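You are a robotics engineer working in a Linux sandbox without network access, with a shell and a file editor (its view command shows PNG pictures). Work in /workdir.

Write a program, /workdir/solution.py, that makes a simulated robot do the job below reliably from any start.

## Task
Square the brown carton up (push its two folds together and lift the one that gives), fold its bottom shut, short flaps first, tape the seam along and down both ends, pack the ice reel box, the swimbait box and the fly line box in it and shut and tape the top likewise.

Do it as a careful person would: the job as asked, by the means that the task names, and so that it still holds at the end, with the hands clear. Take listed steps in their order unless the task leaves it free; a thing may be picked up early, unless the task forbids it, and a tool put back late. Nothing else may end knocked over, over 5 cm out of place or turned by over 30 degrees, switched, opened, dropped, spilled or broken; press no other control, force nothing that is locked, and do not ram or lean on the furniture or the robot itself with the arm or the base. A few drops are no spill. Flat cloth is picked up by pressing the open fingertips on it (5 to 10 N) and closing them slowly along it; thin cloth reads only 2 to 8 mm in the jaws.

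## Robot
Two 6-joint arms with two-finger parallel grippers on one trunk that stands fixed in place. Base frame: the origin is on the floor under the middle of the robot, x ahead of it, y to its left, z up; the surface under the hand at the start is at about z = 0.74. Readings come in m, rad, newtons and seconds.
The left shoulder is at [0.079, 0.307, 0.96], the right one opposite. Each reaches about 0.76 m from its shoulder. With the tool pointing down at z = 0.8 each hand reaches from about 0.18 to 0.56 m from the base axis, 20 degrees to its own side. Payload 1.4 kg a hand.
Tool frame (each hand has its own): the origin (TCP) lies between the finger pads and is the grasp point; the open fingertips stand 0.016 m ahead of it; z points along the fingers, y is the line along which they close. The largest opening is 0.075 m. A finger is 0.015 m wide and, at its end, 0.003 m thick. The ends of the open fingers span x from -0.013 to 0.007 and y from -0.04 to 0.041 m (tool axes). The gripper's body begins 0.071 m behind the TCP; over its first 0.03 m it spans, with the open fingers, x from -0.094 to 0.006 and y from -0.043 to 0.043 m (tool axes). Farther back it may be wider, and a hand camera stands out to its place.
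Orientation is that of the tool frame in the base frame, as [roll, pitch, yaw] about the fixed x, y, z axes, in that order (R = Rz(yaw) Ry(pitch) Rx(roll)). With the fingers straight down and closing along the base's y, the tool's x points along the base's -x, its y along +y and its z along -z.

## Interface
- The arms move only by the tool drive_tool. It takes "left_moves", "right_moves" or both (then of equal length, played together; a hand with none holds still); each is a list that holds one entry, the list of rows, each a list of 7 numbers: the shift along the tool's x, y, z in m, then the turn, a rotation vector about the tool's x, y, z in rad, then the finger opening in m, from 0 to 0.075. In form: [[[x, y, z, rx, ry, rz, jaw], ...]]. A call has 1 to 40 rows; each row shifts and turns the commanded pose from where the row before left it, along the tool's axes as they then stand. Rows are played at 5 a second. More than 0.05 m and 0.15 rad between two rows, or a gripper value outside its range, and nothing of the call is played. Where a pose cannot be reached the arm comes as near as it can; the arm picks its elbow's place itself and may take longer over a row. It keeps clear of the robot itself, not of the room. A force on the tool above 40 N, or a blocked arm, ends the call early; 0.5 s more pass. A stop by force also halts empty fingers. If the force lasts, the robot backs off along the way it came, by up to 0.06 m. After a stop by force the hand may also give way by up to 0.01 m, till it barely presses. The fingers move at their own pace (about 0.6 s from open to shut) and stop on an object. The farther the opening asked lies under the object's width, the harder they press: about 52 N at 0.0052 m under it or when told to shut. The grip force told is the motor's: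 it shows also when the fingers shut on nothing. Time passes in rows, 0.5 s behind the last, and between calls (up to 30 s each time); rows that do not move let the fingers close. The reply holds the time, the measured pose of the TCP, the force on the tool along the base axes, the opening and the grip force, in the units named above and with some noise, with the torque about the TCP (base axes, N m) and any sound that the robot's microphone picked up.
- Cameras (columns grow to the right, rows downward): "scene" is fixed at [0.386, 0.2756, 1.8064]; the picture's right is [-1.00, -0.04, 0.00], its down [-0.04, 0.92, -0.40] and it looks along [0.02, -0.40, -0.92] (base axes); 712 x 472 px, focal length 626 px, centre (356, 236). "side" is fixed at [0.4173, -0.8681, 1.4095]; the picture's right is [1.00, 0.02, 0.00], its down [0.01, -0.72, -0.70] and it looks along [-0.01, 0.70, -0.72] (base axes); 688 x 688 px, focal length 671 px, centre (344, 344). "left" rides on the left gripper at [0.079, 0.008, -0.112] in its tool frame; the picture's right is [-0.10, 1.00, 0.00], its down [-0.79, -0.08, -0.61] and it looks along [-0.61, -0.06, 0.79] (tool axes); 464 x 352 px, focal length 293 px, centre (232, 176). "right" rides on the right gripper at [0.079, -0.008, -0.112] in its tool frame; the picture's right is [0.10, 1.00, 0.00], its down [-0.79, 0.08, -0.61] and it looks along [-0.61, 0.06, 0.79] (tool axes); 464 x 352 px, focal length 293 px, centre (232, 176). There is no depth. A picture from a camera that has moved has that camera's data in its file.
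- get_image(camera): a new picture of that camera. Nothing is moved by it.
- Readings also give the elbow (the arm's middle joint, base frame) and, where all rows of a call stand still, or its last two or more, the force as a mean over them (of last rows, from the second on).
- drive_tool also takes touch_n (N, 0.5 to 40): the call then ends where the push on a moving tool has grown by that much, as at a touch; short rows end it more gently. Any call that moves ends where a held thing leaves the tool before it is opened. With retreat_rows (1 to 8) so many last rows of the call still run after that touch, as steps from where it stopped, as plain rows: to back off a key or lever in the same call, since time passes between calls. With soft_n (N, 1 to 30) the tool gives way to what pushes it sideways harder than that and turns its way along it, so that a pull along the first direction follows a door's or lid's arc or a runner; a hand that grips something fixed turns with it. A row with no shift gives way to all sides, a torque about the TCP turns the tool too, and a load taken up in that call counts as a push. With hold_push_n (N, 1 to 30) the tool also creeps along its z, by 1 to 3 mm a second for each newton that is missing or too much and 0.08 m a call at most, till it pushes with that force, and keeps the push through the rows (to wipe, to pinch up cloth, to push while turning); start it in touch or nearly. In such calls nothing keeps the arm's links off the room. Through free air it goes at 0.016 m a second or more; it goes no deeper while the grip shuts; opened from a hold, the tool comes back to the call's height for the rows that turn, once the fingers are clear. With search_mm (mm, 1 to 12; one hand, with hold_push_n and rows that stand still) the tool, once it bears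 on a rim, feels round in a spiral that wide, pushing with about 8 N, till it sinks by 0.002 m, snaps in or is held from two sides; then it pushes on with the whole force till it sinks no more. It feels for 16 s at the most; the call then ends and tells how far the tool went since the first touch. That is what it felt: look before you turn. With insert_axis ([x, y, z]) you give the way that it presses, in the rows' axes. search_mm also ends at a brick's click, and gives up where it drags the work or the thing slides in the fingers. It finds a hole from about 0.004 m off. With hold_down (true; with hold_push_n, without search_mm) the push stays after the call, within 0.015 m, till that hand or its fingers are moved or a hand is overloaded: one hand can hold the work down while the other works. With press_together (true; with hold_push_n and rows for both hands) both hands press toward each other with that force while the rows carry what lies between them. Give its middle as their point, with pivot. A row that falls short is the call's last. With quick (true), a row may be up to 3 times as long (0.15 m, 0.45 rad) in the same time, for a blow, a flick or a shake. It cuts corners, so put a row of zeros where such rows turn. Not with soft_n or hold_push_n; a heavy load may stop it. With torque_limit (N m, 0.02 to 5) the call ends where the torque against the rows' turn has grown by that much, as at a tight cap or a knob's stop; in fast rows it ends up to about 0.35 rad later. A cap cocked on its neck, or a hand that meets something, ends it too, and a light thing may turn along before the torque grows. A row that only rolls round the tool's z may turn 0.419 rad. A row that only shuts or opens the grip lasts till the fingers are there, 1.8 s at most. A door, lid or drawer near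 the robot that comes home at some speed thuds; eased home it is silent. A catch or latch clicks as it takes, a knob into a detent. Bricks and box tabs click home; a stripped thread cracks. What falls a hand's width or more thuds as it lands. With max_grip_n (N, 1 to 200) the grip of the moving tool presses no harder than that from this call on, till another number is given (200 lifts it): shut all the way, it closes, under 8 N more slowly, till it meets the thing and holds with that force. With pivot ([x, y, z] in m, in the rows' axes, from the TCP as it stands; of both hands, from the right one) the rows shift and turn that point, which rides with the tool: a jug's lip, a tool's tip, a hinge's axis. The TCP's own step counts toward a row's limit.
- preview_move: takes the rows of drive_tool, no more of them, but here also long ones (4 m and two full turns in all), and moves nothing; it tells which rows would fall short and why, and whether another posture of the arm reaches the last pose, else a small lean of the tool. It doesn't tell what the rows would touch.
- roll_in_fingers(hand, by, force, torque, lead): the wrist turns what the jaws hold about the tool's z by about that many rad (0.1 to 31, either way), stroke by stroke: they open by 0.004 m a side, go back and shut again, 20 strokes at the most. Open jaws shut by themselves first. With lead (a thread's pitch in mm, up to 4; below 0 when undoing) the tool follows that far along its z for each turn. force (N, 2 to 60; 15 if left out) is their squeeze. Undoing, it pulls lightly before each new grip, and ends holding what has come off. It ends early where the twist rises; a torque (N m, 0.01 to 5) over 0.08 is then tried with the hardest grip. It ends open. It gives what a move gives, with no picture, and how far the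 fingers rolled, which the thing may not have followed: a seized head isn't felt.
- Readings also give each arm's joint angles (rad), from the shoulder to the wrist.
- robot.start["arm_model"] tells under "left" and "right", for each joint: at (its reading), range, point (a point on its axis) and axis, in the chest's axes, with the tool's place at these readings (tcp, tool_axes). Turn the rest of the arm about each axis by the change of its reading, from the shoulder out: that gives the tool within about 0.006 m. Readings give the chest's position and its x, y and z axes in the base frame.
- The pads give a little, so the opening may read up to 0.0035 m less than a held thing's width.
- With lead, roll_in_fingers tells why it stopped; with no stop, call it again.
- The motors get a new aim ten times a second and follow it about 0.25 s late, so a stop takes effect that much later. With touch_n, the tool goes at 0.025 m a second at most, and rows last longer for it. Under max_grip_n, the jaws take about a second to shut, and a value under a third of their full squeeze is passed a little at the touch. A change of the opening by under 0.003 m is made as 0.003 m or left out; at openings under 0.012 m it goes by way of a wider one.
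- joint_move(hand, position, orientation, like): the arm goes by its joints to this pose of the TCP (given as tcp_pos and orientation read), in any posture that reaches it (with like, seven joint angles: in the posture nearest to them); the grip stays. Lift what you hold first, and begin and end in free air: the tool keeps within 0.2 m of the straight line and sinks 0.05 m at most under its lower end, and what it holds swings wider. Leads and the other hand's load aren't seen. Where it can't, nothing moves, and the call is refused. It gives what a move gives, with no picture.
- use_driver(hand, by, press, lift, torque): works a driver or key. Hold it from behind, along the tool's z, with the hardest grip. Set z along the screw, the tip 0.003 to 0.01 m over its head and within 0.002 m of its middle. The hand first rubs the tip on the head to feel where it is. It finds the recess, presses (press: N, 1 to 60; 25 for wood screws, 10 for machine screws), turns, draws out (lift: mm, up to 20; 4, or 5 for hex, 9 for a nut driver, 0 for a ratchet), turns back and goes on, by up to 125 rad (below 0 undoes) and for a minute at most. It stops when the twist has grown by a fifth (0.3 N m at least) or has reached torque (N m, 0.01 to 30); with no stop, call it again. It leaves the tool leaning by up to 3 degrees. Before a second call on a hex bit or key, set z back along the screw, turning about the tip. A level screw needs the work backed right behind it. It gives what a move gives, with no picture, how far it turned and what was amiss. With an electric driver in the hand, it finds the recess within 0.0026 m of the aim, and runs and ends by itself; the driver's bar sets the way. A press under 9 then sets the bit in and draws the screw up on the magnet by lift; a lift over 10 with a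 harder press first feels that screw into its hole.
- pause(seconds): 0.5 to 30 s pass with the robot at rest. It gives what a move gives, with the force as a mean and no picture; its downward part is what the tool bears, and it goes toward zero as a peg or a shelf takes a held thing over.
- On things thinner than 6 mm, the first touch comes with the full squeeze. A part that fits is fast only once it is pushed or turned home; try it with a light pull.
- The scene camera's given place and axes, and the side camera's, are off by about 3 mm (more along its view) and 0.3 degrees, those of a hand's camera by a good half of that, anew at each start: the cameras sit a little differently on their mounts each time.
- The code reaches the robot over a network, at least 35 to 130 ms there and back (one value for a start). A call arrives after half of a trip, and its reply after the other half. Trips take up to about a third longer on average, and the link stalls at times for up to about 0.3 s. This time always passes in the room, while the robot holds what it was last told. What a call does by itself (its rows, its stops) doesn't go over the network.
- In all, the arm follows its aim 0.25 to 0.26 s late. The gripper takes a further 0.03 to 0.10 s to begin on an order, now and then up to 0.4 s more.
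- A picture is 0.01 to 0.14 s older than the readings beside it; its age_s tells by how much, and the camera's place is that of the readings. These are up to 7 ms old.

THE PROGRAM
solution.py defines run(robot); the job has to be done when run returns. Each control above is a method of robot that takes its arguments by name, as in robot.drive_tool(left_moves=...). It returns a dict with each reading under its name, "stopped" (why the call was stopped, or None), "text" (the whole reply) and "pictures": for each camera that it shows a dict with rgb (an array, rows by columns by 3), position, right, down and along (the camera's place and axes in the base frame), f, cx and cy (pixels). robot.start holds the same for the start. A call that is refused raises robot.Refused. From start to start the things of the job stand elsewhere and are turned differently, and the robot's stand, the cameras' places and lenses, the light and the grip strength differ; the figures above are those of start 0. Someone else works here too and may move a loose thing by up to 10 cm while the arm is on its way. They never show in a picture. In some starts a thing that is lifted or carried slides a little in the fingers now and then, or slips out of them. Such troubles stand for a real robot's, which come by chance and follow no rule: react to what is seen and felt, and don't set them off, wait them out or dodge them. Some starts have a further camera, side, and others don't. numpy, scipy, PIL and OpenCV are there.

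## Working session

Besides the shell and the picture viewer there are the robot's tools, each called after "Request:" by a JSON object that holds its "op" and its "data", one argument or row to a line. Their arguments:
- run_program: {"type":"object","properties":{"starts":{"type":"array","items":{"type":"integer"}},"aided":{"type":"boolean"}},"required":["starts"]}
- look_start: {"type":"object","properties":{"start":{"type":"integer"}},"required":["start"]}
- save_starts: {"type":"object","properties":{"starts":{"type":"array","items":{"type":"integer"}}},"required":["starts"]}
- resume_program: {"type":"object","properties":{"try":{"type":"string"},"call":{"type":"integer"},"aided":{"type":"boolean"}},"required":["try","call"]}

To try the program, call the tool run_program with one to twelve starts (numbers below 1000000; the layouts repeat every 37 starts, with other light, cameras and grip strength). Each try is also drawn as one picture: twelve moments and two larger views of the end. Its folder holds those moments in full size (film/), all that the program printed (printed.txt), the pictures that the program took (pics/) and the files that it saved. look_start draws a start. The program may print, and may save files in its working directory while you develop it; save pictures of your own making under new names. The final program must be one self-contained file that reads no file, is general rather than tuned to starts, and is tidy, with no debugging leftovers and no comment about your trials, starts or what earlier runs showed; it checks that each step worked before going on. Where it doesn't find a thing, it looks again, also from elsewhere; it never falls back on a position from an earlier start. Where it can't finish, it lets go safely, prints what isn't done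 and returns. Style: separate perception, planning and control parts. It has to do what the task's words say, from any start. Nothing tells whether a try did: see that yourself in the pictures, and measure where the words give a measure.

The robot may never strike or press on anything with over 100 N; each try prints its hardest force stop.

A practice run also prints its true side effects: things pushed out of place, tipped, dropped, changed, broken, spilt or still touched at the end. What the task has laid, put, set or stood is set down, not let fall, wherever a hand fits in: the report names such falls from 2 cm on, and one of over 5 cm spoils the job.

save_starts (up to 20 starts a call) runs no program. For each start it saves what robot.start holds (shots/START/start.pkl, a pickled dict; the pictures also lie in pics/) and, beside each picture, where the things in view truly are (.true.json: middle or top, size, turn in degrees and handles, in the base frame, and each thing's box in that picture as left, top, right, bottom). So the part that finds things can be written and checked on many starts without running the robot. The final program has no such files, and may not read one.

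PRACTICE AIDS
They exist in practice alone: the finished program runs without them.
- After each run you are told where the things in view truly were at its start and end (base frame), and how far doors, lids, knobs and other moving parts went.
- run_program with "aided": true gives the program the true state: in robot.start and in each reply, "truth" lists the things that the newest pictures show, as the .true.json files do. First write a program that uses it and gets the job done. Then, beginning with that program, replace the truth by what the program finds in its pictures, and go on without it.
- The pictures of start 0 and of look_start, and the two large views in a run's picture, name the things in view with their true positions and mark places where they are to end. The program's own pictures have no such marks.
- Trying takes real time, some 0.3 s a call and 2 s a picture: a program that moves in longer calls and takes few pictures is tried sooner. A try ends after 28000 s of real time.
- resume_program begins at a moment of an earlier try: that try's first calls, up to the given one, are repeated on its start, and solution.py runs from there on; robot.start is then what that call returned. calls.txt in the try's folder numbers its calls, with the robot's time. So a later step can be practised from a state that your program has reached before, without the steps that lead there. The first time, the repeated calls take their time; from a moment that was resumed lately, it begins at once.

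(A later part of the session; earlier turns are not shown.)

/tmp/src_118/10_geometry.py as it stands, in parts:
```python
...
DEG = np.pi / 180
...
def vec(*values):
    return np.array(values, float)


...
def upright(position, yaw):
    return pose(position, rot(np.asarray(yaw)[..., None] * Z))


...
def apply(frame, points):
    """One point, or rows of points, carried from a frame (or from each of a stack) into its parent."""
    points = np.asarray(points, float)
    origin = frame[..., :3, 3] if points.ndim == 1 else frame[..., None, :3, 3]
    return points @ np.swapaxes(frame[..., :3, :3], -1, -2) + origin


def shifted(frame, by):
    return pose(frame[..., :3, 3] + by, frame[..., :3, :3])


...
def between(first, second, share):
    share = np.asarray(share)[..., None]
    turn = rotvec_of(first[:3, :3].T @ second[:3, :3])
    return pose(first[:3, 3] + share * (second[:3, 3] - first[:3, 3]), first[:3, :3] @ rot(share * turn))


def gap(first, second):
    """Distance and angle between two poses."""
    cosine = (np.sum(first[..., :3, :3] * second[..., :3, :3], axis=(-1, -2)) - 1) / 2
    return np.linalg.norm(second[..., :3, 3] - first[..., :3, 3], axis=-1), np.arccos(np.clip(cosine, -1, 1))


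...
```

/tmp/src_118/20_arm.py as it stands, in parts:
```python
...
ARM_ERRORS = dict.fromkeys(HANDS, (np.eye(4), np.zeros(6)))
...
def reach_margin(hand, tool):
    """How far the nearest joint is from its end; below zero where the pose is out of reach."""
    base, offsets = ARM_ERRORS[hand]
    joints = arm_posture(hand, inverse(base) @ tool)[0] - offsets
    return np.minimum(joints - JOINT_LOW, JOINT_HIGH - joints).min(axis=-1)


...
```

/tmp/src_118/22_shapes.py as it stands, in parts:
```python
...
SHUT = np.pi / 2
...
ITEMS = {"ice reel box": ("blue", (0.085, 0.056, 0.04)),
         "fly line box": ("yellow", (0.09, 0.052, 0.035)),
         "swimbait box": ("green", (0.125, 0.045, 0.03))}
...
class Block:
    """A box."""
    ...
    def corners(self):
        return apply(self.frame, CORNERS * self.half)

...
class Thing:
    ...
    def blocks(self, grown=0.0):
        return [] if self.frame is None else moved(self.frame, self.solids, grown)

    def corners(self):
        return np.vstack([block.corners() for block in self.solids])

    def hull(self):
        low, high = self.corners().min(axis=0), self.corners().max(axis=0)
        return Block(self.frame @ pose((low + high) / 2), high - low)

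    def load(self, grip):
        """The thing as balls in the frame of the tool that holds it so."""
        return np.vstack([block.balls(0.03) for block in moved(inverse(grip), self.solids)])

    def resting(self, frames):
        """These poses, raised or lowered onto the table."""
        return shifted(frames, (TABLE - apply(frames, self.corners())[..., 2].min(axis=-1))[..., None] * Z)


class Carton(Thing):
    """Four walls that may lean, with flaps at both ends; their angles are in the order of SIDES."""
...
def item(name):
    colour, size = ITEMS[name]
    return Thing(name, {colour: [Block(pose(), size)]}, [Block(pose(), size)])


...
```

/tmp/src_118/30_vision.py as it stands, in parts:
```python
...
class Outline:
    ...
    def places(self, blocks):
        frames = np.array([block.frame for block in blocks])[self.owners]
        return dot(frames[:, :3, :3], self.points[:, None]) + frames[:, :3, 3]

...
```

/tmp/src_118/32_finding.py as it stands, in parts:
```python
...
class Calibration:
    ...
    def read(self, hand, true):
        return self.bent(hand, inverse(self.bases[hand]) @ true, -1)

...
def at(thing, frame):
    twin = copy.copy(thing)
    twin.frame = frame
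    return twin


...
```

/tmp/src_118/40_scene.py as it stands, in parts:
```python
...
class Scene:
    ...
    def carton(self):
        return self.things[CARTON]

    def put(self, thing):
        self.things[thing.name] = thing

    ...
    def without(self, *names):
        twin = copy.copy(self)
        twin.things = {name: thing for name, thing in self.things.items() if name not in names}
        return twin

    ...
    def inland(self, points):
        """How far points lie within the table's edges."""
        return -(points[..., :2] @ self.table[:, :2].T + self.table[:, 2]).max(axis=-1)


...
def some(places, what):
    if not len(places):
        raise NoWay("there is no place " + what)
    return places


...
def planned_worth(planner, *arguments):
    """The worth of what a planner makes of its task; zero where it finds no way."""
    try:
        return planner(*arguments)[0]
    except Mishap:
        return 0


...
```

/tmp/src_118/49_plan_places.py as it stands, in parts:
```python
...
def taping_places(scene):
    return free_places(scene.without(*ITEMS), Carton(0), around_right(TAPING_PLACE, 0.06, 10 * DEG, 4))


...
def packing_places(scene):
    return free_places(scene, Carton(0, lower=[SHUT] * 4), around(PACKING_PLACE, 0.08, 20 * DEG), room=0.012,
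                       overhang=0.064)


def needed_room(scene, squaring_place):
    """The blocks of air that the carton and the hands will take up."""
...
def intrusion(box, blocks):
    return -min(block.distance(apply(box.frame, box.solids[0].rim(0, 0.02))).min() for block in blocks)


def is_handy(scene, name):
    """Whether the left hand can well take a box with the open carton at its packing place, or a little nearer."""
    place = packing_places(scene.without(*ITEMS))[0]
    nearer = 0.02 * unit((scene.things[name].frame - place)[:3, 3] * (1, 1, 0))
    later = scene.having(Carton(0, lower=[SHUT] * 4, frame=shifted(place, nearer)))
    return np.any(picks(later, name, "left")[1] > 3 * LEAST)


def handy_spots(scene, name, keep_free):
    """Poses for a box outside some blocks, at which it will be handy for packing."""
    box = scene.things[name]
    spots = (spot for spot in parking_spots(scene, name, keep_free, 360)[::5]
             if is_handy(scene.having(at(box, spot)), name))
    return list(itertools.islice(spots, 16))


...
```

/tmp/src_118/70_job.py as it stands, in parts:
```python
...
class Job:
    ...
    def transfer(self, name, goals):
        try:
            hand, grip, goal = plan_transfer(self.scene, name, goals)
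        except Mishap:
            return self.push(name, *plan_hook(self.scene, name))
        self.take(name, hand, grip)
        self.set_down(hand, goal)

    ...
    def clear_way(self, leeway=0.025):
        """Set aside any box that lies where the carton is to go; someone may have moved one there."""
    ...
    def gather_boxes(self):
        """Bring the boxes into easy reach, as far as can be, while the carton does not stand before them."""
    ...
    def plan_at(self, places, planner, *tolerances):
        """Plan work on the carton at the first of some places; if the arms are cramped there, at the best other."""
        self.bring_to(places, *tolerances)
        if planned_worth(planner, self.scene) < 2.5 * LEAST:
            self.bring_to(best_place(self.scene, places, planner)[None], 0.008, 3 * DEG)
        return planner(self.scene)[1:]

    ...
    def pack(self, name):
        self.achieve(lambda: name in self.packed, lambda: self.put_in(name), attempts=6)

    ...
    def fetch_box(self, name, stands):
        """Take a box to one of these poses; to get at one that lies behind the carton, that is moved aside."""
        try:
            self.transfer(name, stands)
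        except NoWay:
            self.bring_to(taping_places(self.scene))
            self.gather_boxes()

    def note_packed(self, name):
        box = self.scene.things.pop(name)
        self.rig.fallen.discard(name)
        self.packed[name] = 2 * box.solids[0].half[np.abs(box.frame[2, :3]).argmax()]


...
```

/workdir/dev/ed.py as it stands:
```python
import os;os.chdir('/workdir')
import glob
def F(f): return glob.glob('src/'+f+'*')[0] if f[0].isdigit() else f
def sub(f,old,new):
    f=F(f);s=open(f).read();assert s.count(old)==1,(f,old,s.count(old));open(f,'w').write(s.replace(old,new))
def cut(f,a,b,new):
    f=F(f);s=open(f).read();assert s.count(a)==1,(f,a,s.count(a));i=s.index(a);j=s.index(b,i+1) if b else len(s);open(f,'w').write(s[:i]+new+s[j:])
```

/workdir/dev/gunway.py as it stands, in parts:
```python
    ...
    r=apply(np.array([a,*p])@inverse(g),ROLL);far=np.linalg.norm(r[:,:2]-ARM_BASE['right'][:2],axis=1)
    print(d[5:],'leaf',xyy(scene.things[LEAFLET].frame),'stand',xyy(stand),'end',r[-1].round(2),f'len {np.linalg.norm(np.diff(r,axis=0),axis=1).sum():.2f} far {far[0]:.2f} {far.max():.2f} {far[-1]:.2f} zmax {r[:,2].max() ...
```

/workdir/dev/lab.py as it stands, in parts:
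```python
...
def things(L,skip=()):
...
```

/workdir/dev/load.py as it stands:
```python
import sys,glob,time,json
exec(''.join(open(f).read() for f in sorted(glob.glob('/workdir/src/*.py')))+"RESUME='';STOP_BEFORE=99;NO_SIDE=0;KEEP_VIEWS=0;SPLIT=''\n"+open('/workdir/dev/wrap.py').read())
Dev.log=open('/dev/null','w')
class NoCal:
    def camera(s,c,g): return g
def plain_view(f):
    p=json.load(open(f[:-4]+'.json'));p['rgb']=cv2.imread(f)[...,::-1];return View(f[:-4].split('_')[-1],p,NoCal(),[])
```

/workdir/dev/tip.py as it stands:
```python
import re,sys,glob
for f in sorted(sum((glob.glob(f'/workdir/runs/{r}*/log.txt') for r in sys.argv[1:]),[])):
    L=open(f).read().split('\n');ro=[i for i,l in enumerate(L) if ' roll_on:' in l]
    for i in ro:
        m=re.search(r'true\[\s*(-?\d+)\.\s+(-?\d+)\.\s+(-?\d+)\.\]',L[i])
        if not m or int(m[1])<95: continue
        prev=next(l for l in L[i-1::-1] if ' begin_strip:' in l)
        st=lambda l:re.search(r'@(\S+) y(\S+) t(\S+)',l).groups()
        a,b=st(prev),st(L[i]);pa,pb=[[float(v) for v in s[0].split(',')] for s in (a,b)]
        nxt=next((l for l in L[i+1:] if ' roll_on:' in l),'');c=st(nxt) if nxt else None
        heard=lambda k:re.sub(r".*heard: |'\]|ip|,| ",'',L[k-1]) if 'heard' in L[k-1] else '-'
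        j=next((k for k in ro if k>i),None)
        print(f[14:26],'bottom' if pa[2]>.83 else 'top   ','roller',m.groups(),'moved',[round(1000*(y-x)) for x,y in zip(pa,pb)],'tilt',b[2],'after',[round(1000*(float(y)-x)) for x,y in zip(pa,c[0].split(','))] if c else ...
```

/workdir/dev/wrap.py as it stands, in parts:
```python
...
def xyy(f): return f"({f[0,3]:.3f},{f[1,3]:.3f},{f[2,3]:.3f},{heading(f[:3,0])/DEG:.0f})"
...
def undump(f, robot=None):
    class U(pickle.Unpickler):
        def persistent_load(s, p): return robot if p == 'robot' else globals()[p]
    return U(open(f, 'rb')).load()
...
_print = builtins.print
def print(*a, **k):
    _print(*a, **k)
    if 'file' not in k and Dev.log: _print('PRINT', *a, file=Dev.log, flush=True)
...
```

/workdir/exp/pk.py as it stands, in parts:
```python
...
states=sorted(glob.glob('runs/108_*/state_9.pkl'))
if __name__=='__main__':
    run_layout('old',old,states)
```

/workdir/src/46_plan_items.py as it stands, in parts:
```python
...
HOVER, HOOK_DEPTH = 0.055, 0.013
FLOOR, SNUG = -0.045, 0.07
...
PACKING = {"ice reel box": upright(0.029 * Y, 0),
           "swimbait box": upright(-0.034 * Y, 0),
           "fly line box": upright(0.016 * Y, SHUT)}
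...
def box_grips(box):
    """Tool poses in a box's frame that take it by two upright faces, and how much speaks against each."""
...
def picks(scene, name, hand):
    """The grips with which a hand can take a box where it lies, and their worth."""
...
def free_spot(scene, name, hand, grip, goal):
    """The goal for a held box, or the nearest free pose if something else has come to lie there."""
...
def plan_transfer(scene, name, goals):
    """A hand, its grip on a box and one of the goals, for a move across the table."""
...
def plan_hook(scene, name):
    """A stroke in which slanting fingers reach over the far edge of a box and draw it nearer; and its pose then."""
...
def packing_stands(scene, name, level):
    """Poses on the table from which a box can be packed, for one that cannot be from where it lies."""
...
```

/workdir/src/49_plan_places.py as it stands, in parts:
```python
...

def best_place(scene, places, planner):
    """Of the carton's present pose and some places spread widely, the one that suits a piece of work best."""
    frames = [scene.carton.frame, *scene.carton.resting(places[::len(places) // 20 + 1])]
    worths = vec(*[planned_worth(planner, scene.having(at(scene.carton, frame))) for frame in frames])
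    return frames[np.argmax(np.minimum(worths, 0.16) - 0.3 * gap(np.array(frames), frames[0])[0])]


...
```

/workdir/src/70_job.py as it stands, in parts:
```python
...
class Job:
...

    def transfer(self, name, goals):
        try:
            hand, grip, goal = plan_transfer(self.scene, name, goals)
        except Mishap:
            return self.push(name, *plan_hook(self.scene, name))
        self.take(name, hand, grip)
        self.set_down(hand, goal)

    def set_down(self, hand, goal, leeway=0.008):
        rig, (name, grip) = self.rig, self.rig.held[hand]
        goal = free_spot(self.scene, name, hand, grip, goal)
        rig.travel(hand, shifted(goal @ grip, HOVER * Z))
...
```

```bash
cd /workdir && sed -n 320,340p runs/119_start324/log.txt | cut -c1-200; sed -n 549,578p runs/119_start324/log.txt | cut -c1-200; sed -n 1,150p src/62_lookout.py
```

```text
[314 603s] ===== 8 turning the carton over real=944
[316 603s]    fit tape gun 69 80 0.86
[316 603s] LOC tape gun (0.421,-0.474,0.769,36) ['sc', 'si'] err[-0.8  0.9 -0. ] +0.9d tilt0 
[316 603s]    fit fly line box 0 0 0.00
[316 603s] LOC fly line box (0.469,0.289,0.757,96) ['sc', 'si'] err[-2.2 -0.5  0.5] -1.0d tilt0 (stale)
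[316 603s]    fit ice reel box 3 4 0.75
[316 603s] LOC ice reel box (0.361,0.249,0.760,-10) ['sc', 'si'] err[-1.8  1.3  0. ] +0.2d tilt0 
[316 603s]    fit swimbait box 11 26 0.42
[316 603s]    find swimbait box 3 18 0.17 2
[316 603s]    find swimbait box 3 18 0.17 2
[316 603s] LOC swimbait box (0.577,0.224,0.755,82) ['sc', 'si'] err[-5.1 -0.3  0. ] -0.6d tilt0 
PRINT trying again: there is no place to draw the swimbait box to
[317 606s] withdraw:2541 | l[0.355 0.05  0.87 ] e[ 1.  1. -1.] 0.2d F[-1. -0.  1.] g30 | r[ 0.561 -0.412  0.948] e[ 1. -0.  1.] 0.3d F[-2.  0. -0.] g55 w87 b 90 90 90 90 t -0 0 2 0 @0.498,-0.122,0.866
[318 609s] clear_hands:2847>travel | l[0.266 0.445 0.96 ] e[-0.  3.  0.] 0.5d F[ 1.  0. -0.] g30 
[319 613s] clear_hands:2847>travel | r[ 0.305 -0.351  1.121] e[ 0. -2.  1.] 0.7d F[0. 0. 1.] g55 
[321 613s]    fit brown carton 197 239 0.82
[321 613s] LOC brown carton (0.445,-0.180,0.867,-39) ['sc', 'si'] err[-2.7 -0.2  1. ] +0.2d lean-1.9 up[90. 90. 90. 90.]  w87 b 90 90 90 90 t -0 0 2? 0 @0.498,-0.122,0.866 y141 t90
[324 613s]    fit brown carton 241 333 0.72
[324 613s]    fit brown carton 241 333 0.72
[325 619s] look_on_flaps:2724>travel | r[ 0.418 -0.305  1.085] e[-1. -0. -1.] 0.4d F[ 0.  2. -0.] g55 
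[327 622s] look_on_flaps:2724>travel | l[ 0.375 -0.     0.963] e[-2.  1.  0.] 0.7d F[-1. -1.  1.] g30 
[481 857s] ===== 10 packing the swimbait box real=1245
[482 869s] pinch_carry:3045>travel | l[0.265 0.442 0.962] e[-1.  1.  2.] 0.8d F[1. 1. 1.] g64 
[483 872s] approach:2884>travel | r[0.24  0.13  0.947] e[-3. -4. -2.] 0.7d F[-0. -1.  0.] g30 
[484 873s] approach:2884>travel | r[0.243 0.134 0.947] e[ 0.  0. -1.] 0.1d F[-1. -2. -0.] g30 
[487 873s]    fit brown carton 231 255 0.91
[487 873s] LOC brown carton (0.338,0.073,0.792,-45) ['sc', 'si', 'ri'] err[-1.7 -1.6  0.3] +0.2d lean1.9 up[ 1.  1.  1. -1.]  w87 b 90 90 90 90 t -0 1 1 -1 @0.392,0.130,0.792 y-45 t90
[488 876s] clasp:3035 | r[0.254 0.145 0.893] e[2. 1. 4.] 0.7d F[ 0. -0. -0.] g30 w87 b 90 90 90 90 t -0 1 1 -1 @0.392,0.130,0.792 y-45 t90
[489 877s] fingers right 2.6mm 57.3N
[490 883s]    MOVED ice reel box [0.365, 0.09, 0.766] -44.0 -> [0.447, -0.171, 0.766] -45.0 3
[490 883s] pinch_carry:3048 | r[ 0.337 -0.115  0.891] e[-2.  4. -0.] 1.2d F[1. 3. 1.] g2 f6:ltf-5 w87 b 90 90 90 90 t 1 1 1 -1 @0.475,-0.133,0.793 y-46 t90
[491 884s] pinch_carry:3049 | r[ 0.337 -0.115  0.891] e[-2.  4.  2.] 1.3d F[0. 1. 4.] g2 f6:ltf-4 w87 b 90 90 90 90 t 1 1 1 -1 @0.475,-0.133,0.793 y-46 t90
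[492 885s] fingers right 29.5mm 0.1N
[493 886s] pinch_carry:3054 | r[ 0.33  -0.126  0.947] e[-0.  2. -1.] 0.8d F[ 0. -0. -0.] g30 w87 b 90 90 90 90 t 1 1 1 -1 @0.475,-0.133,0.792 y-46 t90
[495 886s]    fit brown carton 173 202 0.86
[495 886s]    fit brown carton 173 202 0.86
[496 889s] look_at:2690>travel | r[ 0.264 -0.292  0.949] e[-0.  1. -1.] 1.0d F[ 1. -0.  1.] g30 
[499 889s]    fit brown carton 314 361 0.87
[499 889s]    fit brown carton 317 360 0.88
[499 889s]    fit brown carton 317 360 0.88
[499 889s] LOC brown carton (0.422,-0.186,0.792,-46) ['ri', 'sc', 'si'] err[0.  2.1 0.3] +0.3d lean2.3 up[2. 0. 1. 0.]  w87 b 90 90 90? 90 t 1 1 1 -1 @0.475,-0.133,0.792 y-46 t90
[501 889s]    fit tape gun 92 113 0.81
[501 889s] LOC tape gun (0.421,-0.474,0.769,35) ['sc', 'si'] err[-0.7  0.7 -0. ] +0.5d tilt0 
[501 889s]    fit fly line box 13 18 0.72
[501 889s] LOC fly line box (0.468,0.291,0.757,97) ['sc', 'si'] err[-3.1  0.6  0.5] -0.3d tilt0 
[501 889s]    fit swimbait box 13 31 0.42
[501 889s]    find swimbait box 12 31 0.39 2
[501 889s]    find swimbait box 13 30 0.43 2
[501 889s] LOC swimbait box (0.577,0.223,0.755,82) ['sc', 'si'] err[-4.6 -1.4  0. ] -1.3d tilt0 
PRINT trying again: there is no place to draw the swimbait box to
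[502 893s] withdraw:2541 | l[0.265 0.442 0.965] e[-0.  0.  2.] 0.2d F[ 1.  0. -0.] g64 | r[ 0.262 -0.29   0.947] e[-2.  2. -1.] 0.4d F[-1.  0. -0.] g30 w87 b 90 90 90? 90 t 1 1 1 -1 @0.475,-0.133,0.79
# ----------------------------------------------------------------------------------------------
# Control: taking pictures and keeping the scene up to date
# ----------------------------------------------------------------------------------------------

SEARCH_SPOTS = (("right", 0.43, -0.5), ("left", 0.45, 0.2), ("left", 0.62, 0.1), ("right", 0.45, -0.2),
                ("left", 0.3, 0.1), ("right", 0.3, -0.45), ("left", 0.45, 0.38), ("right", 0.55, -0.62),
                ("right", 0.65, -0.2))
SURE, LIKELY, FAIR = 0.7, 0.45, 0.35
FEW_POINTS, BARE, STAYS_SHUT = 25, 0.05, 66 * DEG


class Lookout:
    def __init__(self, rig):
        self.rig, self.scene = rig, rig.scene
        self.fixed = [camera for camera in rig.calibration.cameras if camera not in HANDS]

    def views(self, *hands):
        """New pictures from the fixed cameras and from these hands where they are."""
        return [self.rig.view(camera) for camera in self.fixed + list(hands)]

    def look(self, hand, points, **wishes):
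        """Take a hand's camera to where it sees the points."""
        rig = self.rig
        rig.travel(hand, plan_look(self.scene, hand, rig.calibration.mounts[hand], rig.at(hand), rig.balls(OTHER[hand]),
                                   points, **wishes))
        return rig.view(hand)

    def look_over(self, hand, x, y):
        return self.look(hand, np.column_stack(grid(x + vec(-0.12, 0, 0.12), y + vec(-0.13, 0, 0.13), [TABLE])),
                         distance=0.4)

    def survey(self):
        """Calibrate hands and cameras on the flat carton, and find everything."""
        rig, scene = self.rig, self.scene
        scene.put(at(Thing(LEAFLET, {}, [Block(pose((0.8, -0.1, 0.88)), (0.56, 1.0, 0.3))]), pose()))
        views = [rig.view(camera, picture) for camera, picture in rig.reading["pictures"].items()]
        rig.rest(*HANDS)
        views += self.views()
        flat = Carton(frame=lying(upright(TABLE * Z, -SHUT), FLAT))
        for spots in np.array_split(np.arange(len(SEARCH_SPOTS)), 4):
            views += [self.look_over(*SEARCH_SPOTS[k]) for k in spots[:2]]
            rough = [view for view in views if view.camera not in HANDS]
            fits = [refined(rough, guess, TRUNK) for guess in guesses(views, flat, [flat.frame[:3, :3]])]
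            scene.put(best_fit(fits).thing)
            for hand in HANDS:
                rig.rest(OTHER[hand])
                earlier = []
                for _ in range(5):
                    views.append(self.look(hand, scene.carton.hull().rim(0, 0.13), unlike=earlier, distance=0.36))
                    earlier.append(rig.at(hand))
            rig.rest(*HANDS)
            if rig.calibration.fit(views, scene.carton, TRUNK + PLINTHS).share > FAIR:
                break
        else:
            raise Stuck(f"the {CARTON} is nowhere to be seen")
        scene.put(right_way_round(views, scene.carton))
        scene.table = find_table(views)
        del scene.things[LEAFLET]
        for thing in [leaflet(), tape_gun(), *map(item, ITEMS)]:
            scene.put(self.search([thing], [np.eye(3)], views))

    def search(self, shapes, attitudes, views):
        """Find a thing anywhere. Where these views don't show it, look again and from elsewhere.

        A spot at which a little of it seems to show is looked at from above.
        """
        name, hands = shapes[0].name, [hand for hand in HANDS if hand not in self.rig.held]
        spots, hints, newer = [spot for spot in SEARCH_SPOTS if spot[0] in hands], [], []
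        choices = [views]
        while True:
            for choice in choices:
                fit = best_fit(find(choice, shape, attitudes, self.scene.hiding(name)) for shape in shapes)
                if fit.hits >= FEW_POINTS and fit.share >= FAIR * (0.6 if name == LEAFLET else 1):
                    return fit.thing
            frame = fit.thing.frame
            earlier = [tool for hint, tool in hints if gap(hint, frame)[0] < 0.1]
            if not newer:
                self.rig.rest(*HANDS)
                newest = self.views()
            elif fit.hits > FEW_POINTS / 3 and len(earlier) < 2 and len(hints) < 4:
                hand = max(hands, key=lambda hand: SIDE[hand] * frame[1, 3])
                newest = [self.look(hand, apply(frame, fit.thing.corners()), unlike=earlier, facing=Z)]
                hints.append((frame, self.rig.at(hand)))
            elif spots:
                newest = [self.look_over(*spots.pop(0))]
            else:
                raise Stuck(f"the {name} is nowhere to be seen")
            newer += newest
            choices = [view for view in views if view.camera in HANDS] + newer, newer, newest

    def look_over_boxes(self):
        """A view from above of the boxes on the table, which the carton may hide from the fixed cameras."""
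        middles = [self.scene.things[name].frame[:3, 3] for name in ITEMS if name in self.scene.things]
        return [self.look("left", np.array(middles), facing=Z, distance=0.38)] if middles else []

    def check_boxes(self, views, but):
        """Someone may move a box to where a hand is about to go; these views must not show any at a new place."""
        for name in [name for name in ITEMS if name in self.scene.things and name != but]:
            box, hiding = self.scene.things[name], self.scene.hiding(name)
            fit = refined(views, box, hiding)
            if fit.share < SURE or fit.hits < FEW_POINTS:
                fit = best_fit([fit, find(views, box, [box.frame[:3, :3]], hiding)])
            if fit.hits >= FEW_POINTS and fit.share > 0.6 and gap(fit.thing.frame, box.frame)[0] > 0.02:
                self.scene.put(nearest_twin(fit.thing, box.frame))
                raise Moved(f"the {name} is not where it was")

    def glance(self, name, views, *other_shapes):
        """Correct a thing's pose by these views. Gives False if they show that it is gone."""
        shapes, hiding = [self.scene.things[name], *other_shapes], self.scene.hiding(name)
        fit = best_fit(refined(views, shape, hiding) for shape in shapes)
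        if fit.shown < FEW_POINTS:
            return True
        if fit.share < SURE:
            fit = best_fit([fit] + [find(views, shape, [shape.frame[:3, :3]], hiding) for shape in shapes])
        if fit.share < SURE and name in ITEMS:
            tipped = find(views, fit.thing, resting_attitudes(fit.thing), hiding)
            fit = tipped if tipped.share > max(SURE, fit.share + 0.15) and tipped.hits > fit.hits else fit
        if fit.share >= FAIR:
            self.scene.put(nearest_twin(fit.thing, shapes[0].frame))
        return fit.share >= FAIR

    def locate(self, name, views, *other_shapes):
        """Correct a thing's pose by these views, or find it anew if it is not there."""
        if not self.glance(name, views, *other_shapes):
            self.find_anew(name, views, *other_shapes)
        return self.scene.things[name]

    def find_anew(self, name, views, *other_shapes):
        thing = self.scene.things[name]
        self.scene.put(nearest_twin(self.search([thing, *other_shapes], resting_attitudes(thing), views), thing.frame))

    def look_at(self, name, hands=None):
        """Views of a thing from these hands, or else from the free one on its side, and from the fixed cameras."""
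        thing = self.scene.things[name]
        points = apply(thing.frame, thing.corners())
        hands = hands or [max(set(HANDS) - set(self.rig.held), key=lambda hand: SIDE[hand] * points[:, 1].mean())]
        return [self.look(hand, points) for hand in hands] + self.views()

    def inspect(self, name, hands=None, *other_shapes):
        """Locate a thing with a hand's camera brought to look at it."""
        expected = self.scene.things[name]
        self.glance(name, self.views(), *other_shapes)
        with self.scene.wary_of(expected):
            views = self.look_at(name, hands)
        return self.locate(name, views, expected, *other_shapes)

    def inspect_anew(self, name):
        """Find out where and how a thing rests that has tumbled to about where it is thought to be."""
        self.find_anew(name, self.look_at(name))
```

```bash
cd /workdir && cat src/20_arm.py | sed -n 1,60p; sed -n 75,96p src/40_scene.py; grep -n "def nearest_twin" -A14 src/*.py
```

```text
# ----------------------------------------------------------------------------------------------
# The arm's kinematics
# ----------------------------------------------------------------------------------------------

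ARM_BASE = {"left": vec(0.06, 0.3, 0.96), "right": vec(0.06, -0.3, 0.96)}
SHOULDER_OFFSET, UPPER_ARM, FOREARM, FOREARM_BEND, WRIST_LINK = 0.02, 0.264, 0.2522, 0.2403, 0.074
WRIST_IN_TOOL = vec(-0.044, 0, -0.1663)
TIP = vec(-0.003, 0, 0.016)
JOINT_LOW = vec(-2.58, -1.535, 0.30, -1.535, -1.535, -2.059)
JOINT_HIGH = vec(2.58, 2.059, 3.054, 1.535, 1.535, 2.059)
SERVO_GIVE = 1 / vec(320, 400, 300, 15, 15, 15)
LINK_GIVE = vec(1.5, 1.7, 0.7, 8, 8, 8) / 1000
LINK_MASSES = vec(1.0, 1.0, 0.35, 0.35, 0.6)
# The errors of the pose of each arm's base and of its joint angles; set by the calibration.
ARM_ERRORS = dict.fromkeys(HANDS, (np.eye(4), np.zeros(6)))


def arm_posture(hand, tool):
    """Joint angles (yaw, shoulder, elbow, wrist pitch, wrist yaw, roll) and the arm's corner points."""
    centre = apply(tool, WRIST_IN_TOOL)
    yaw = heading(centre - ARM_BASE[hand])
    out = swung(X, Y, yaw)
    along = tool[..., :3, 2]
    pitch = np.arctan2(dot(along, out), along[..., 2]) % (2 * np.pi)
    link, axis = swung(Z, out, pitch), swung(Z, out, pitch - np.pi / 2)
    wrist_yaw = np.arctan2(dot(cross(link, along), axis), dot(link, along))
    roll = np.arctan2(dot(tool[..., :3, 1], axis), -dot(tool[..., :3, 0], axis))
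    shoulder = ARM_BASE[hand] + SHOULDER_OFFSET * out
    wrist = centre - WRIST_LINK * link
    span = wrist - shoulder
    cosine = (dot(span, span) - UPPER_ARM ** 2 - FOREARM ** 2) / (2 * UPPER_ARM * FOREARM)
    bend = np.arccos(np.clip(cosine, -1, 1))
    lift = np.arctan2(dot(span, out), span[..., 2]) - np.arctan2(FOREARM * np.sin(bend),
                                                                 UPPER_ARM + FOREARM * np.cos(bend))
    elbow = shoulder + UPPER_ARM * swung(Z, out, lift)
    bend = bend + FOREARM_BEND
    joints = [yaw, lift, bend - 2 * np.maximum(cosine - 1, 0), pitch - lift - bend, wrist_yaw, roll]
    return np.stack(joints, axis=-1), (shoulder, elbow, wrist, centre)


def reach_margin(hand, tool):
    """How far the nearest joint is from its end; below zero where the pose is out of reach."""
    base, offsets = ARM_ERRORS[hand]
    joints = arm_posture(hand, inverse(base) @ tool)[0] - offsets
    return np.minimum(joints - JOINT_LOW, JOINT_HIGH - joints).min(axis=-1)


def arm_forward(hand, joints):
    """Tool pose for these joint angles, with a point on each joint's axis and the axes."""
    yaw, lift, bend, wrist_pitch, wrist_yaw, roll = np.moveaxis(joints, -1, 0)
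    out = swung(X, Y, yaw)
    across = cross(Z, out)
    pitch = lift + bend + wrist_pitch
    link, axis = swung(Z, out, pitch), swung(Z, out, pitch - np.pi / 2)
    shoulder = ARM_BASE[hand] + SHOULDER_OFFSET * out
    elbow = shoulder + UPPER_ARM * swung(Z, out, lift)
    wrist = elbow + FOREARM * swung(Z, out, lift + bend - FOREARM_BEND)
    centre = wrist + WRIST_LINK * link
    along = swung(link, cross(axis, link), wrist_yaw)
    axes = tool_axes(along, swung(-axis, cross(axis, along), roll))
def attitudes(tilts, step=20):
    """Tool orientations with the fingers leaning by these angles from straight down, every way round."""
    tilt, azimuth, roll = grid(np.array(tilts) * DEG, *[np.arange(0, 360, step) * DEG] * 2)
    along, level = swung(-Z, swung(X, Y, azimuth), tilt), swung(Y, -X, azimuth)
    return tool_axes(along, swung(level, cross(along, level), roll))[(tilt > 0) | (azimuth == 0)]


def worth(hand, tools, opening, blocks, load=None, slack=0.0, score=None):
    """The worth of each candidate; tools are stacked by moment, then by candidate. Slack adds to the clearance."""
    tools = np.asarray(tools)
    reach = reach_margin(hand, tools).min(axis=0)
    score = np.minimum(reach - 0.6 * np.maximum(reach - AMPLE / 2, 0), AMPLE if score is None else score)
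    for moment in tools:
        keep = np.flatnonzero(score > 0)
        for part in np.array_split(keep, len(keep) // 500 + 1) if len(keep) else ():
            balls = arm_balls(hand, moment[part], opening, load)
            room = np.minimum(clearance(balls, blocks) + slack, own_room(balls) / 2)
            score[part] = np.minimum(score[part], PER_METRE * room)
    return score


def best(score, what):
src/32_finding.py:320:def nearest_twin(thing, frame):
src/32_finding.py-321-    """Of a thing's poses that look alike, the one that is turned least from this frame."""
src/32_finding.py-322-    if thing.name == GUN or gap(thing.frame, frame)[1] < SHUT:
src/32_finding.py-323-        return thing
src/32_finding.py-324-    twin = at(thing, nudged(thing.frame, (0, 0, np.pi)))
src/32_finding.py-325-    if thing.name == CARTON and not thing.is_flat():
src/32_finding.py-326-        twin = thing.half_turned()
src/32_finding.py-327-    return min(thing, twin, key=lambda other: gap(other.frame, frame)[1])
src/32_finding.py-328-
src/32_finding.py-329-
src/32_finding.py-330-def right_way_round(views, carton):
src/32_finding.py-331-    """The flat carton or its half turn, whichever has the slots of its upper layer on dark lines."""
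src/32_finding.py-332-    def darkness(twin):
src/32_finding.py-333-        along, end, across = grid(np.linspace(0.065, 0.115, 8), [-1, 1], np.linspace(-0.012, 0.012, 17))
src/32_finding.py-334-        points = apply(twin.place(), np.column_stack([0.04 + across, end * along, np.full(len(end), 0.01)]))
```

```bash
cd /workdir && cat > exp/s324.py <<'P'
exec(open('/workdir/dev/load.py').read())
n='swimbait box'
for k in (8,9,10):
    job,*_=undump(f'runs/119_start324/state_{k}.pkl'); sc=job.scene
    print(k,sc.things[n].frame.round(4)[:3], list(sc.things), xyy(sc.carton.frame))
    needed=needed_room(sc,job.squaring_place)
    print(len(picks(sc,n,'left')[1]),is_handy(sc,n),len(handy_spots(sc,n,needed)),planned_worth(plan_packing,sc,n,FLOOR))
    print([xyy(p) for p in packing_places(sc)[:3]],[xyy(p) for p in packing_places(sc.without(*ITEMS))[:3]])
P
python3 exp/s324.py
```

```text
8 [[ 0.139 -0.99   0.     0.578]
 [ 0.99   0.139  0.     0.222]
 [ 0.     0.     1.     0.755]] ['brown carton', 'leaflet', 'tape gun', 'ice reel box', 'fly line box', 'swimbait box'] (0.443,-0.178,0.867,-39)
51 True 16 0
['(0.335,0.075,0.792,-44)', '(0.315,0.075,0.792,-44)', '(0.335,0.055,0.792,-44)'] ['(0.335,0.075,0.792,-44)', '(0.315,0.075,0.792,-44)', '(0.335,0.055,0.792,-44)']
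9 [[ 0.149 -0.989  0.     0.577]
 [ 0.989  0.149  0.     0.225]
 [ 0.     0.     1.     0.755]] ['brown carton', 'leaflet', 'tape gun', 'ice reel box', 'fly line box', 'swimbait box'] (0.336,0.072,0.792,135)
64 True 16 0.14897963261901265
['(0.335,0.075,0.792,-44)', '(0.315,0.075,0.792,-44)', '(0.335,0.055,0.792,-44)'] ['(0.335,0.075,0.792,-44)', '(0.315,0.075,0.792,-44)', '(0.335,0.055,0.792,-44)']
10 [[ 0.149 -0.989  0.     0.577]
 [ 0.989  0.149  0.     0.225]
 [ 0.     0.     1.     0.755]] ['brown carton', 'leaflet', 'tape gun', 'fly line box', 'swimbait box'] (0.338,0.072,0.792,-45)
64 True 16 0.16723115785347
['(0.335,0.075,0.792,-44)', '(0.315,0.075,0.792,-44)', '(0.335,0.055,0.792,-44)'] ['(0.335,0.075,0.792,-44)', '(0.315,0.075,0.792,-44)', '(0.335,0.055,0.792,-44)']
```

```bash
cd /workdir && sed -i 's/sc=job.scene$/sc=job.scene; job.rig.calibration.take(job.rig.calibration.values)/' exp/s324.py && cat >> exp/s324.py <<'P'
    box=sc.things[n]; g,c=box_grips(box); T=box.frame@g
    print('reach',reach_margin('left',T).max().round(3), np.minimum(reach_margin('left',T),reach_margin('left',shifted(T,HOVER*Z))).max().round(3))
print(ARM_ERRORS)
P
python3 exp/s324.py
```

```text
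8 [[ 0.139 -0.99   0.     0.578]
 [ 0.99   0.139  0.     0.222]
 [ 0.     0.     1.     0.755]] ['brown carton', 'leaflet', 'tape gun', 'ice reel box', 'fly line box', 'swimbait box'] (0.443,-0.178,0.867,-39)
0 False 16 0
['(0.335,0.075,0.792,-44)', '(0.315,0.075,0.792,-44)', '(0.335,0.055,0.792,-44)'] ['(0.335,0.075,0.792,-44)', '(0.315,0.075,0.792,-44)', '(0.335,0.055,0.792,-44)']
reach -0.124 -0.242
9 [[ 0.149 -0.989  0.     0.577]
 [ 0.989  0.149  0.     0.225]
 [ 0.     0.     1.     0.755]] ['brown carton', 'leaflet', 'tape gun', 'ice reel box', 'fly line box', 'swimbait box'] (0.336,0.072,0.792,135)
0 False 16 0
['(0.335,0.075,0.792,-44)', '(0.315,0.075,0.792,-44)', '(0.335,0.055,0.792,-44)'] ['(0.335,0.075,0.792,-44)', '(0.315,0.075,0.792,-44)', '(0.335,0.055,0.792,-44)']
reach -0.101 -0.217
10 [[ 0.149 -0.989  0.     0.577]
 [ 0.989  0.149  0.     0.225]
 [ 0.     0.     1.     0.755]] ['brown carton', 'leaflet', 'tape gun', 'fly line box', 'swimbait box'] (0.338,0.072,0.792,-45)
0 False 16 0
['(0.335,0.075,0.792,-44)', '(0.315,0.075,0.792,-44)', '(0.335,0.055,0.792,-44)'] ['(0.335,0.075,0.792,-44)', '(0.315,0.075,0.792,-44)', '(0.335,0.055,0.792,-44)']
reach -0.101 -0.217
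{'left': (array([[ 1.   ,  0.   , -0.009, -0.006],
       [-0.   ,  1.   ,  0.002, -0.003],
       [ 0.009, -0.002,  1.   , -0.001],
       [ 0.   ,  0.   ,  0.   ,  1.   ]]), array([-0.   ,  0.005,  0.008, -0.06 ,  0.001,  0.005])), 'right': (array([[ 1.   ,  0.   , -0.015,  0.026],
       [-0.   ,  1.   , -0.004,  0.002],
       [ 0.015,  0.004,  1.   , -0.006],
       [ 0.   ,  0.   ,  0.   ,  1.   ]]), array([-0.008,  0.002,  0.01 ,  0.048,  0.035, -0.011]))}
```

```bash
cd /workdir && python3 - <<'P'
exec(open('dev/ed.py').read())
sub('70','''    def transfer(self, name, goals):
        try:
            hand, grip, goal = plan_transfer(self.scene, name, goals)
        except Mishap:
            return self.push(name, *plan_hook(self.scene, name))
        self.take(name, hand, grip)
''','''    def transfer(self, name, goals):
        """Carry a box to one of these poses. One that is out of reach is drawn nearer, once its way is free."""
        scene = self.scene
        try:
            hand, grip, goal = plan_transfer(scene, name, goals)
        except NoWay:
            with contextlib.suppress(NoWay):
                return self.push(name, *plan_hook(scene, name))
            name, hand, grip, goal = plan_clearing(scene, name, needed_room(scene, self.squaring_place))
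        self.take(name, hand, grip)
''')
sub('49','''def best_place(scene''','''def plan_clearing(scene, name, keep_free):
    """The box that keeps another from being drawn nearer, and the hand, the grip and the goal that set it aside."""
    box, others = scene.things[name], [other for other in ITEMS if other in scene.things and other != name]
    goal = plan_hook(scene.without(*others), name)[1]
    way = [Block(frame, 2 * box.solids[0].half + 0.06) for frame in between(box.frame, goal, np.linspace(0, 1, 4))]
    other = max(some(others, f"to draw the {name} to"), key=lambda other: intrusion(scene.things[other], way))
    return other, *plan_transfer(scene, other, handy_spots(scene, other, keep_free + way))


def best_place(scene''')
P
cat > dev/boxsim.py <<'P'
"""boxsim.py seed0 n : the logistics of the boxes, planned only, on random arrangements"""
exec(open('/workdir/dev/load.py').read())
import io,contextlib as cl
class Nop:
    def __init__(s,sc): s.sc=sc
    def views(s,*a): return []
    def locate(s,n,*a): return s.sc.things[n]
class Sim(Job):
    def take(s,name,hand,grip): s.held=name,grip
    def set_down(s,hand,goal,leeway=0):
        n,g=s.held; goal=free_spot(s.scene,n,hand,g,goal); s.scene.put(at(s.scene.things[n],goal)); s.acts.append('c'+n[:3])
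    def push(s,name,stroke,goal): s.scene.put(at(s.scene.things[name],goal)); s.acts.append('h'+name[:3])
    def recover(s,closely): s.acts.append('!')
    def bring_to(s,places,*a):
        g=s.scene.carton.resting(places[0])
        if gap(g,s.scene.carton.frame)[0]>.025: s.acts.append('B')
        s.scene.put(at(s.scene.carton,g))
    def put_in(s,name):
        scene=s.scene; level=FLOOR+(max(s.packed.values()) if len(s.packed)==2 else 0)
        planner=functools.partial(plan_packing,name=name,level=level)
        try: s.plan_at(packing_places(scene),planner,0.025,10*DEG)
        except NoWay: return s.fetch_box(name,packing_stands(scene,name,level))
        s.note_packed(name); s.acts.append('P')
STATES=sorted(glob.glob('/workdir/runs/1[01][89]_*/state_2.pkl'))
def sample(seed):
    rng=np.random.default_rng(seed); f=STATES[rng.integers(len(STATES))]
    job,*_=undump(f); job.rig.calibration.take(job.rig.calibration.values); job.__class__=Sim; sc=job.scene
    job.lookout=Nop(sc); job.acts=[]; c=sc.carton.hull().frame[:3,3]
    for n in ITEMS: sc.things.pop(n)
    for n in ITEMS:
        while True:
            b=item(n); b=at(b,b.resting(upright(vec(rng.uniform(.24,.72),c[1]+rng.uniform(.2,.52),0),rng.uniform(0,6.28))))
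            if intrusion(b,sc.blocks())<-.03 and sc.inland(apply(b.frame,b.corners())).min()>.02 and np.linalg.norm(b.frame[:2,3]-(.079,.307))<.69: break
        sc.put(b)
    return job,f
def sim(seed):
    job,f=sample(seed); sc=job.scene; start=[xyy(sc.things[n].frame) for n in ITEMS]; res='ok'; t=time.time(); out=io.StringIO()
    try:
      with cl.redirect_stdout(out):
        job.clear_way(.012); job.acts.append('|')
        sc.put(Carton(0,upper=[SHUT]*4,frame=taping_places(sc)[0])); job.gather_boxes(); job.acts.append('|')
        sc.put(Carton(0,lower=[SHUT]*4,frame=packing_places(sc)[0]))
        for n in PACKING: job.pack(n)
    except Exception as e: res='FAIL '+repr(e)+out.getvalue().split('\n')[-2]
    _print(seed,res,' '.join(job.acts)[:150],*(start if res!='ok' or '!' in job.acts else ()),f'{time.time()-t:.0f}s',flush=True)
if __name__=='__main__':
    for s in range(int(sys.argv[1]),int(sys.argv[1])+int(sys.argv[2])): sim(s)
P
cat >> exp/s324.py <<'P'
job,*_=undump(f'runs/119_start324/state_8.pkl'); sc=job.scene
o,h,g,goal=plan_clearing(sc,n,needed_room(sc,job.squaring_place)); print(o,h,xyy(goal)); sc.put(at(sc.things[o],goal)); print(xyy(plan_hook(sc,n)[1]))
P
python3 exp/s324.py | tail -2
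export OMP_NUM_THREADS=1 OPENBLAS_NUM_THREADS=1; (timeout 560 python3 dev/boxsim.py 0 100 > /tmp/bs0.txt 2>&1 &  timeout 560 python3 dev/boxsim.py 100 100 > /tmp/bs1.txt 2>&1; wait); cat /tmp/bs0.txt /tmp/bs1.txt | wc -l; cat /tmp/bs0.txt /tmp/bs1.txt | grep '!\|FAIL\|Error' | cut -c1-330
```

```text
fly line box left (0.440,0.400,0.757,-174)
(0.469,0.238,0.755,82)
98
```

```bash
cd /workdir && head -30 /tmp/bs0.txt; export OMP_NUM_THREADS=1 OPENBLAS_NUM_THREADS=1; (timeout 570 python3 dev/boxsim.py 200 100 > /tmp/bs2.txt 2>&1 &  timeout 570 python3 dev/boxsim.py 300 100 > /tmp/bs3.txt 2>&1; wait); cat /tmp/bs[23].txt | wc -l; cat /tmp/bs[23].txt | grep '!\|FAIL\|Error' | cut -c1-330
```

```text
0 ok cfly | | cice P P P 10s
1 ok | | B P B P P 9s
2 ok cice cfly cswi | | P P P 10s
3 ok cice cswi cfly | | P P P 16s
4 ok | | P P P 5s
5 ok cfly | | cice P cswi P P 26s
6 ok | hfly | P P cfly P 12s
7 ok cswi | hice | P P P 8s
8 ok cfly | | cice P P P 13s
9 ok | | P P cfly P 15s
10 ok | | B P B P cfly P 22s
11 ok cice cswi | | P P P 5s
12 ok cice | | P cswi P P 13s
13 ok cfly cswi | hice | P P P 9s
14 ok | hswi hswi cfly hswi | P P P 16s
15 ok cswi cfly | | cice P P P 17s
16 ok cswi | | P P P 3s
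17 ok | cswi | P P cfly P 9s
18 ok cswi cfly | cswi hice | cice P P P 12s
19 ok cfly | | P cswi P P 15s
20 ok cfly cswi | cfly | cice P P P 13s
21 ok cswi | | P P P 6s
22 ok cswi cfly | | P P P 4s
23 ok | | P P P 3s
24 ok cswi | | P P P 4s
25 ok cswi | cice | P P P 8s
26 ok cfly cswi | | P P P 7s
27 ok cswi cfly | | cice P P P 15s
28 ok cfly | | cice P B P B P 11s
29 ok cice | hswi | P cswi P P 15s
180
```

```bash
cd /workdir; for r in runs/119_*; do echo -n "${r: -3}: "; awk '/===== 12/,/===== 13/' $r/log.txt | grep -c "pause (9" | tr '\n' ' '; grep "===== 13" -B1 $r/log.txt | head -1 | grep -o " t [-0-9? ]*" | tr '\n' ' '; awk '/===== 11/,/===== 16/' $r/log.txt | grep "MOVED fly" | sed 's/.*-> //' | tail -n 2 | tr '\n' ';'; echo; done; python3 dev/tip.py 119 2>&1 | tail -26 | cut -c1-160
```

```text
322: 3  t 87 90 0 -1  [0.438, -0.176, 0.805] -139.0 0;[0.43, -0.175, 0.805] -134.0 0;
323: 6  t 89 91 0 -1  [0.416, -0.16, 0.805] 44.0 0;[0.417, -0.163, 0.805] 48.0 0;
324: 0 
325: 2  t 90 88 0 -1  [0.437, -0.166, 0.805] 47.0 0;[0.435, -0.171, 0.805] 52.0 0;
326: 2  t 90 90 0 -1  [0.438, -0.172, 0.805] 44.0 2;[0.431, -0.165, 0.803] 47.0 3;
327: 2  t 90 87 -0 -1  [0.393, -0.178, 0.805] -138.0 0;[0.395, -0.177, 0.805] -144.0 0;
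328: 2  t 88 88 0 -1  [0.431, -0.172, 0.803] 48.0 3;[0.431, -0.176, 0.803] 52.0 3;
329: 2  t 85 87 -1 -1  [0.439, -0.172, 0.807] 45.0 3;[0.433, -0.167, 0.803] 49.0 3;
330: 2  t 89 88 0 -1  [0.431, -0.171, 0.805] 47.0 0;[0.431, -0.176, 0.805] 51.0 0;
331: 2  t 88 88 0 -1  [0.431, -0.172, 0.805] -136.0 0;[0.433, -0.175, 0.805] -130.0 0;
332: 2  t 90 87 0 0  [0.438, -0.165, 0.805] -136.0 0;[0.435, -0.168, 0.805] -130.0 0;
336: 2  t 87 87 0 -1  [0.431, -0.176, 0.805] 44.0 0;[0.427, -0.177, 0.805] 49.0 0;
119_start322 bottom roller ('124', '4', '42') moved [0, 0, 0] tilt 90 after [0, 0, 0] rr rrr | l[ 0.362 -0.144  0.912]
119_start322 top    roller ('125', '7', '42') moved [0, 0, 0] tilt 90 after [0, 0, 0] rr rrr | l[ 0.366 -0.14   0.84 ]
119_start323 bottom roller ('125', '1', '41') moved [-1, 4, 1] tilt 90 after [-3, 6, 0] rr rrr | l[ 0.355 -0.145  0.913]
119_start323 top    roller ('126', '2', '39') moved [0, 0, 0] tilt 90 after [0, 0, 0] rr rrr | l[ 0.352 -0.122  0.841]
119_start324 bottom roller ('125', '-0', '43') moved [0, 1, 1] tilt 90 after [0, 1, 0] rr rrr | l[ 0.387 -0.127  0.913]
119_start325 bottom roller ('123', '3', '41') moved [-4, 8, 1] tilt 90 after [-3, 8, 0] rr rrr | l[ 0.363 -0.147  0.915]
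119_start325 top    roller ('129', '6', '43') moved [0, 0, 0] tilt 90 after [0, 0, 0] rr rrr | l[ 0.366 -0.142  0.842]
119_start326 bottom roller ('117', '0', '45') moved [-7, 7, 0] tilt 90 after [-7, 8, 0] rr rrr | l[ 0.365 -0.136  0.913]
119_start326 top    roller ('126', '0', '44') moved [0, 0, 0] tilt 90 after [0, 0, 0] rr rrr | l[ 0.366 -0.128  0.841]
119_start327 bottom roller ('124', '1', '40') moved [0, 4, 0] tilt 90 after [0, 4, 0] rr rrr | l[ 0.318 -0.162  0.913]
119_start327 top    roller ('128', '0', '41') moved [0, 0, 0] tilt 90 after [0, 0, 0] rr rrr | l[ 0.338 -0.125  0.84 ]
119_start328 bottom roller ('127', '-1', '43') moved [-1, 1, 1] tilt 90 after [0, 1, 0] rr rrr | l[ 0.366 -0.138  0.911]
119_start328 top    roller ('127', '1', '41') moved [0, 0, 0] tilt 90 after [0, 0, 0] rr rrr | l[ 0.367 -0.138  0.843]
119_start329 bottom roller ('124', '3', '46') moved [-2, 7, 0] tilt 90 after [-2, 7, 0] rr rrr | l[ 0.352 -0.129  0.911]
119_start329 top    roller ('130', '7', '45') moved [0, 0, 0] tilt 90 after [0, 0, 0] rr rrr | l[ 0.358 -0.135  0.84 ]
119_start330 bottom roller ('116', '-3', '46') moved [-9, 7, 0] tilt 90 after [-9, 7, 0] rr rrr | l[ 0.374 -0.134  0.913]
119_start330 top    roller ('126', '1', '46') moved [0, 0, 0] tilt 90 after [0, 0, 0] rr rrr | l[ 0.366 -0.138  0.841]
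119_start331 bottom roller ('126', '2', '42') moved [0, 3, 0] tilt 90 after [0, 3, 0] rr rrr | l[ 0.382 -0.126  0.912]
119_start331 top    roller ('125', '3', '43') moved [0, 0, 0] tilt 90 after [0, 0, 0] rr rrr | l[ 0.372 -0.137  0.843]
119_start332 bottom roller ('128', '-3', '37') moved [-1, 0, 1] tilt 90 after [1, 1, 0] rr rrr | l[ 0.378 -0.131  0.911]
119_start332 top    roller ('125', '2', '43') moved [0, 0, 0] tilt 90 after [0, 0, 0] rr rrr | l[ 0.364 -0.137  0.841]
119_start336 bottom roller ('127', '-0', '42') moved [0, 1, 1] tilt 90 after [0, 1, 0] rr rrr | l[ 0.375 -0.129  0.912]
119_start336 top    roller ('127', '-0', '43') moved [0, 0, 0] tilt 90 after [0, 0, 0] rr rrr | l[ 0.368 -0.139  0.843]
```

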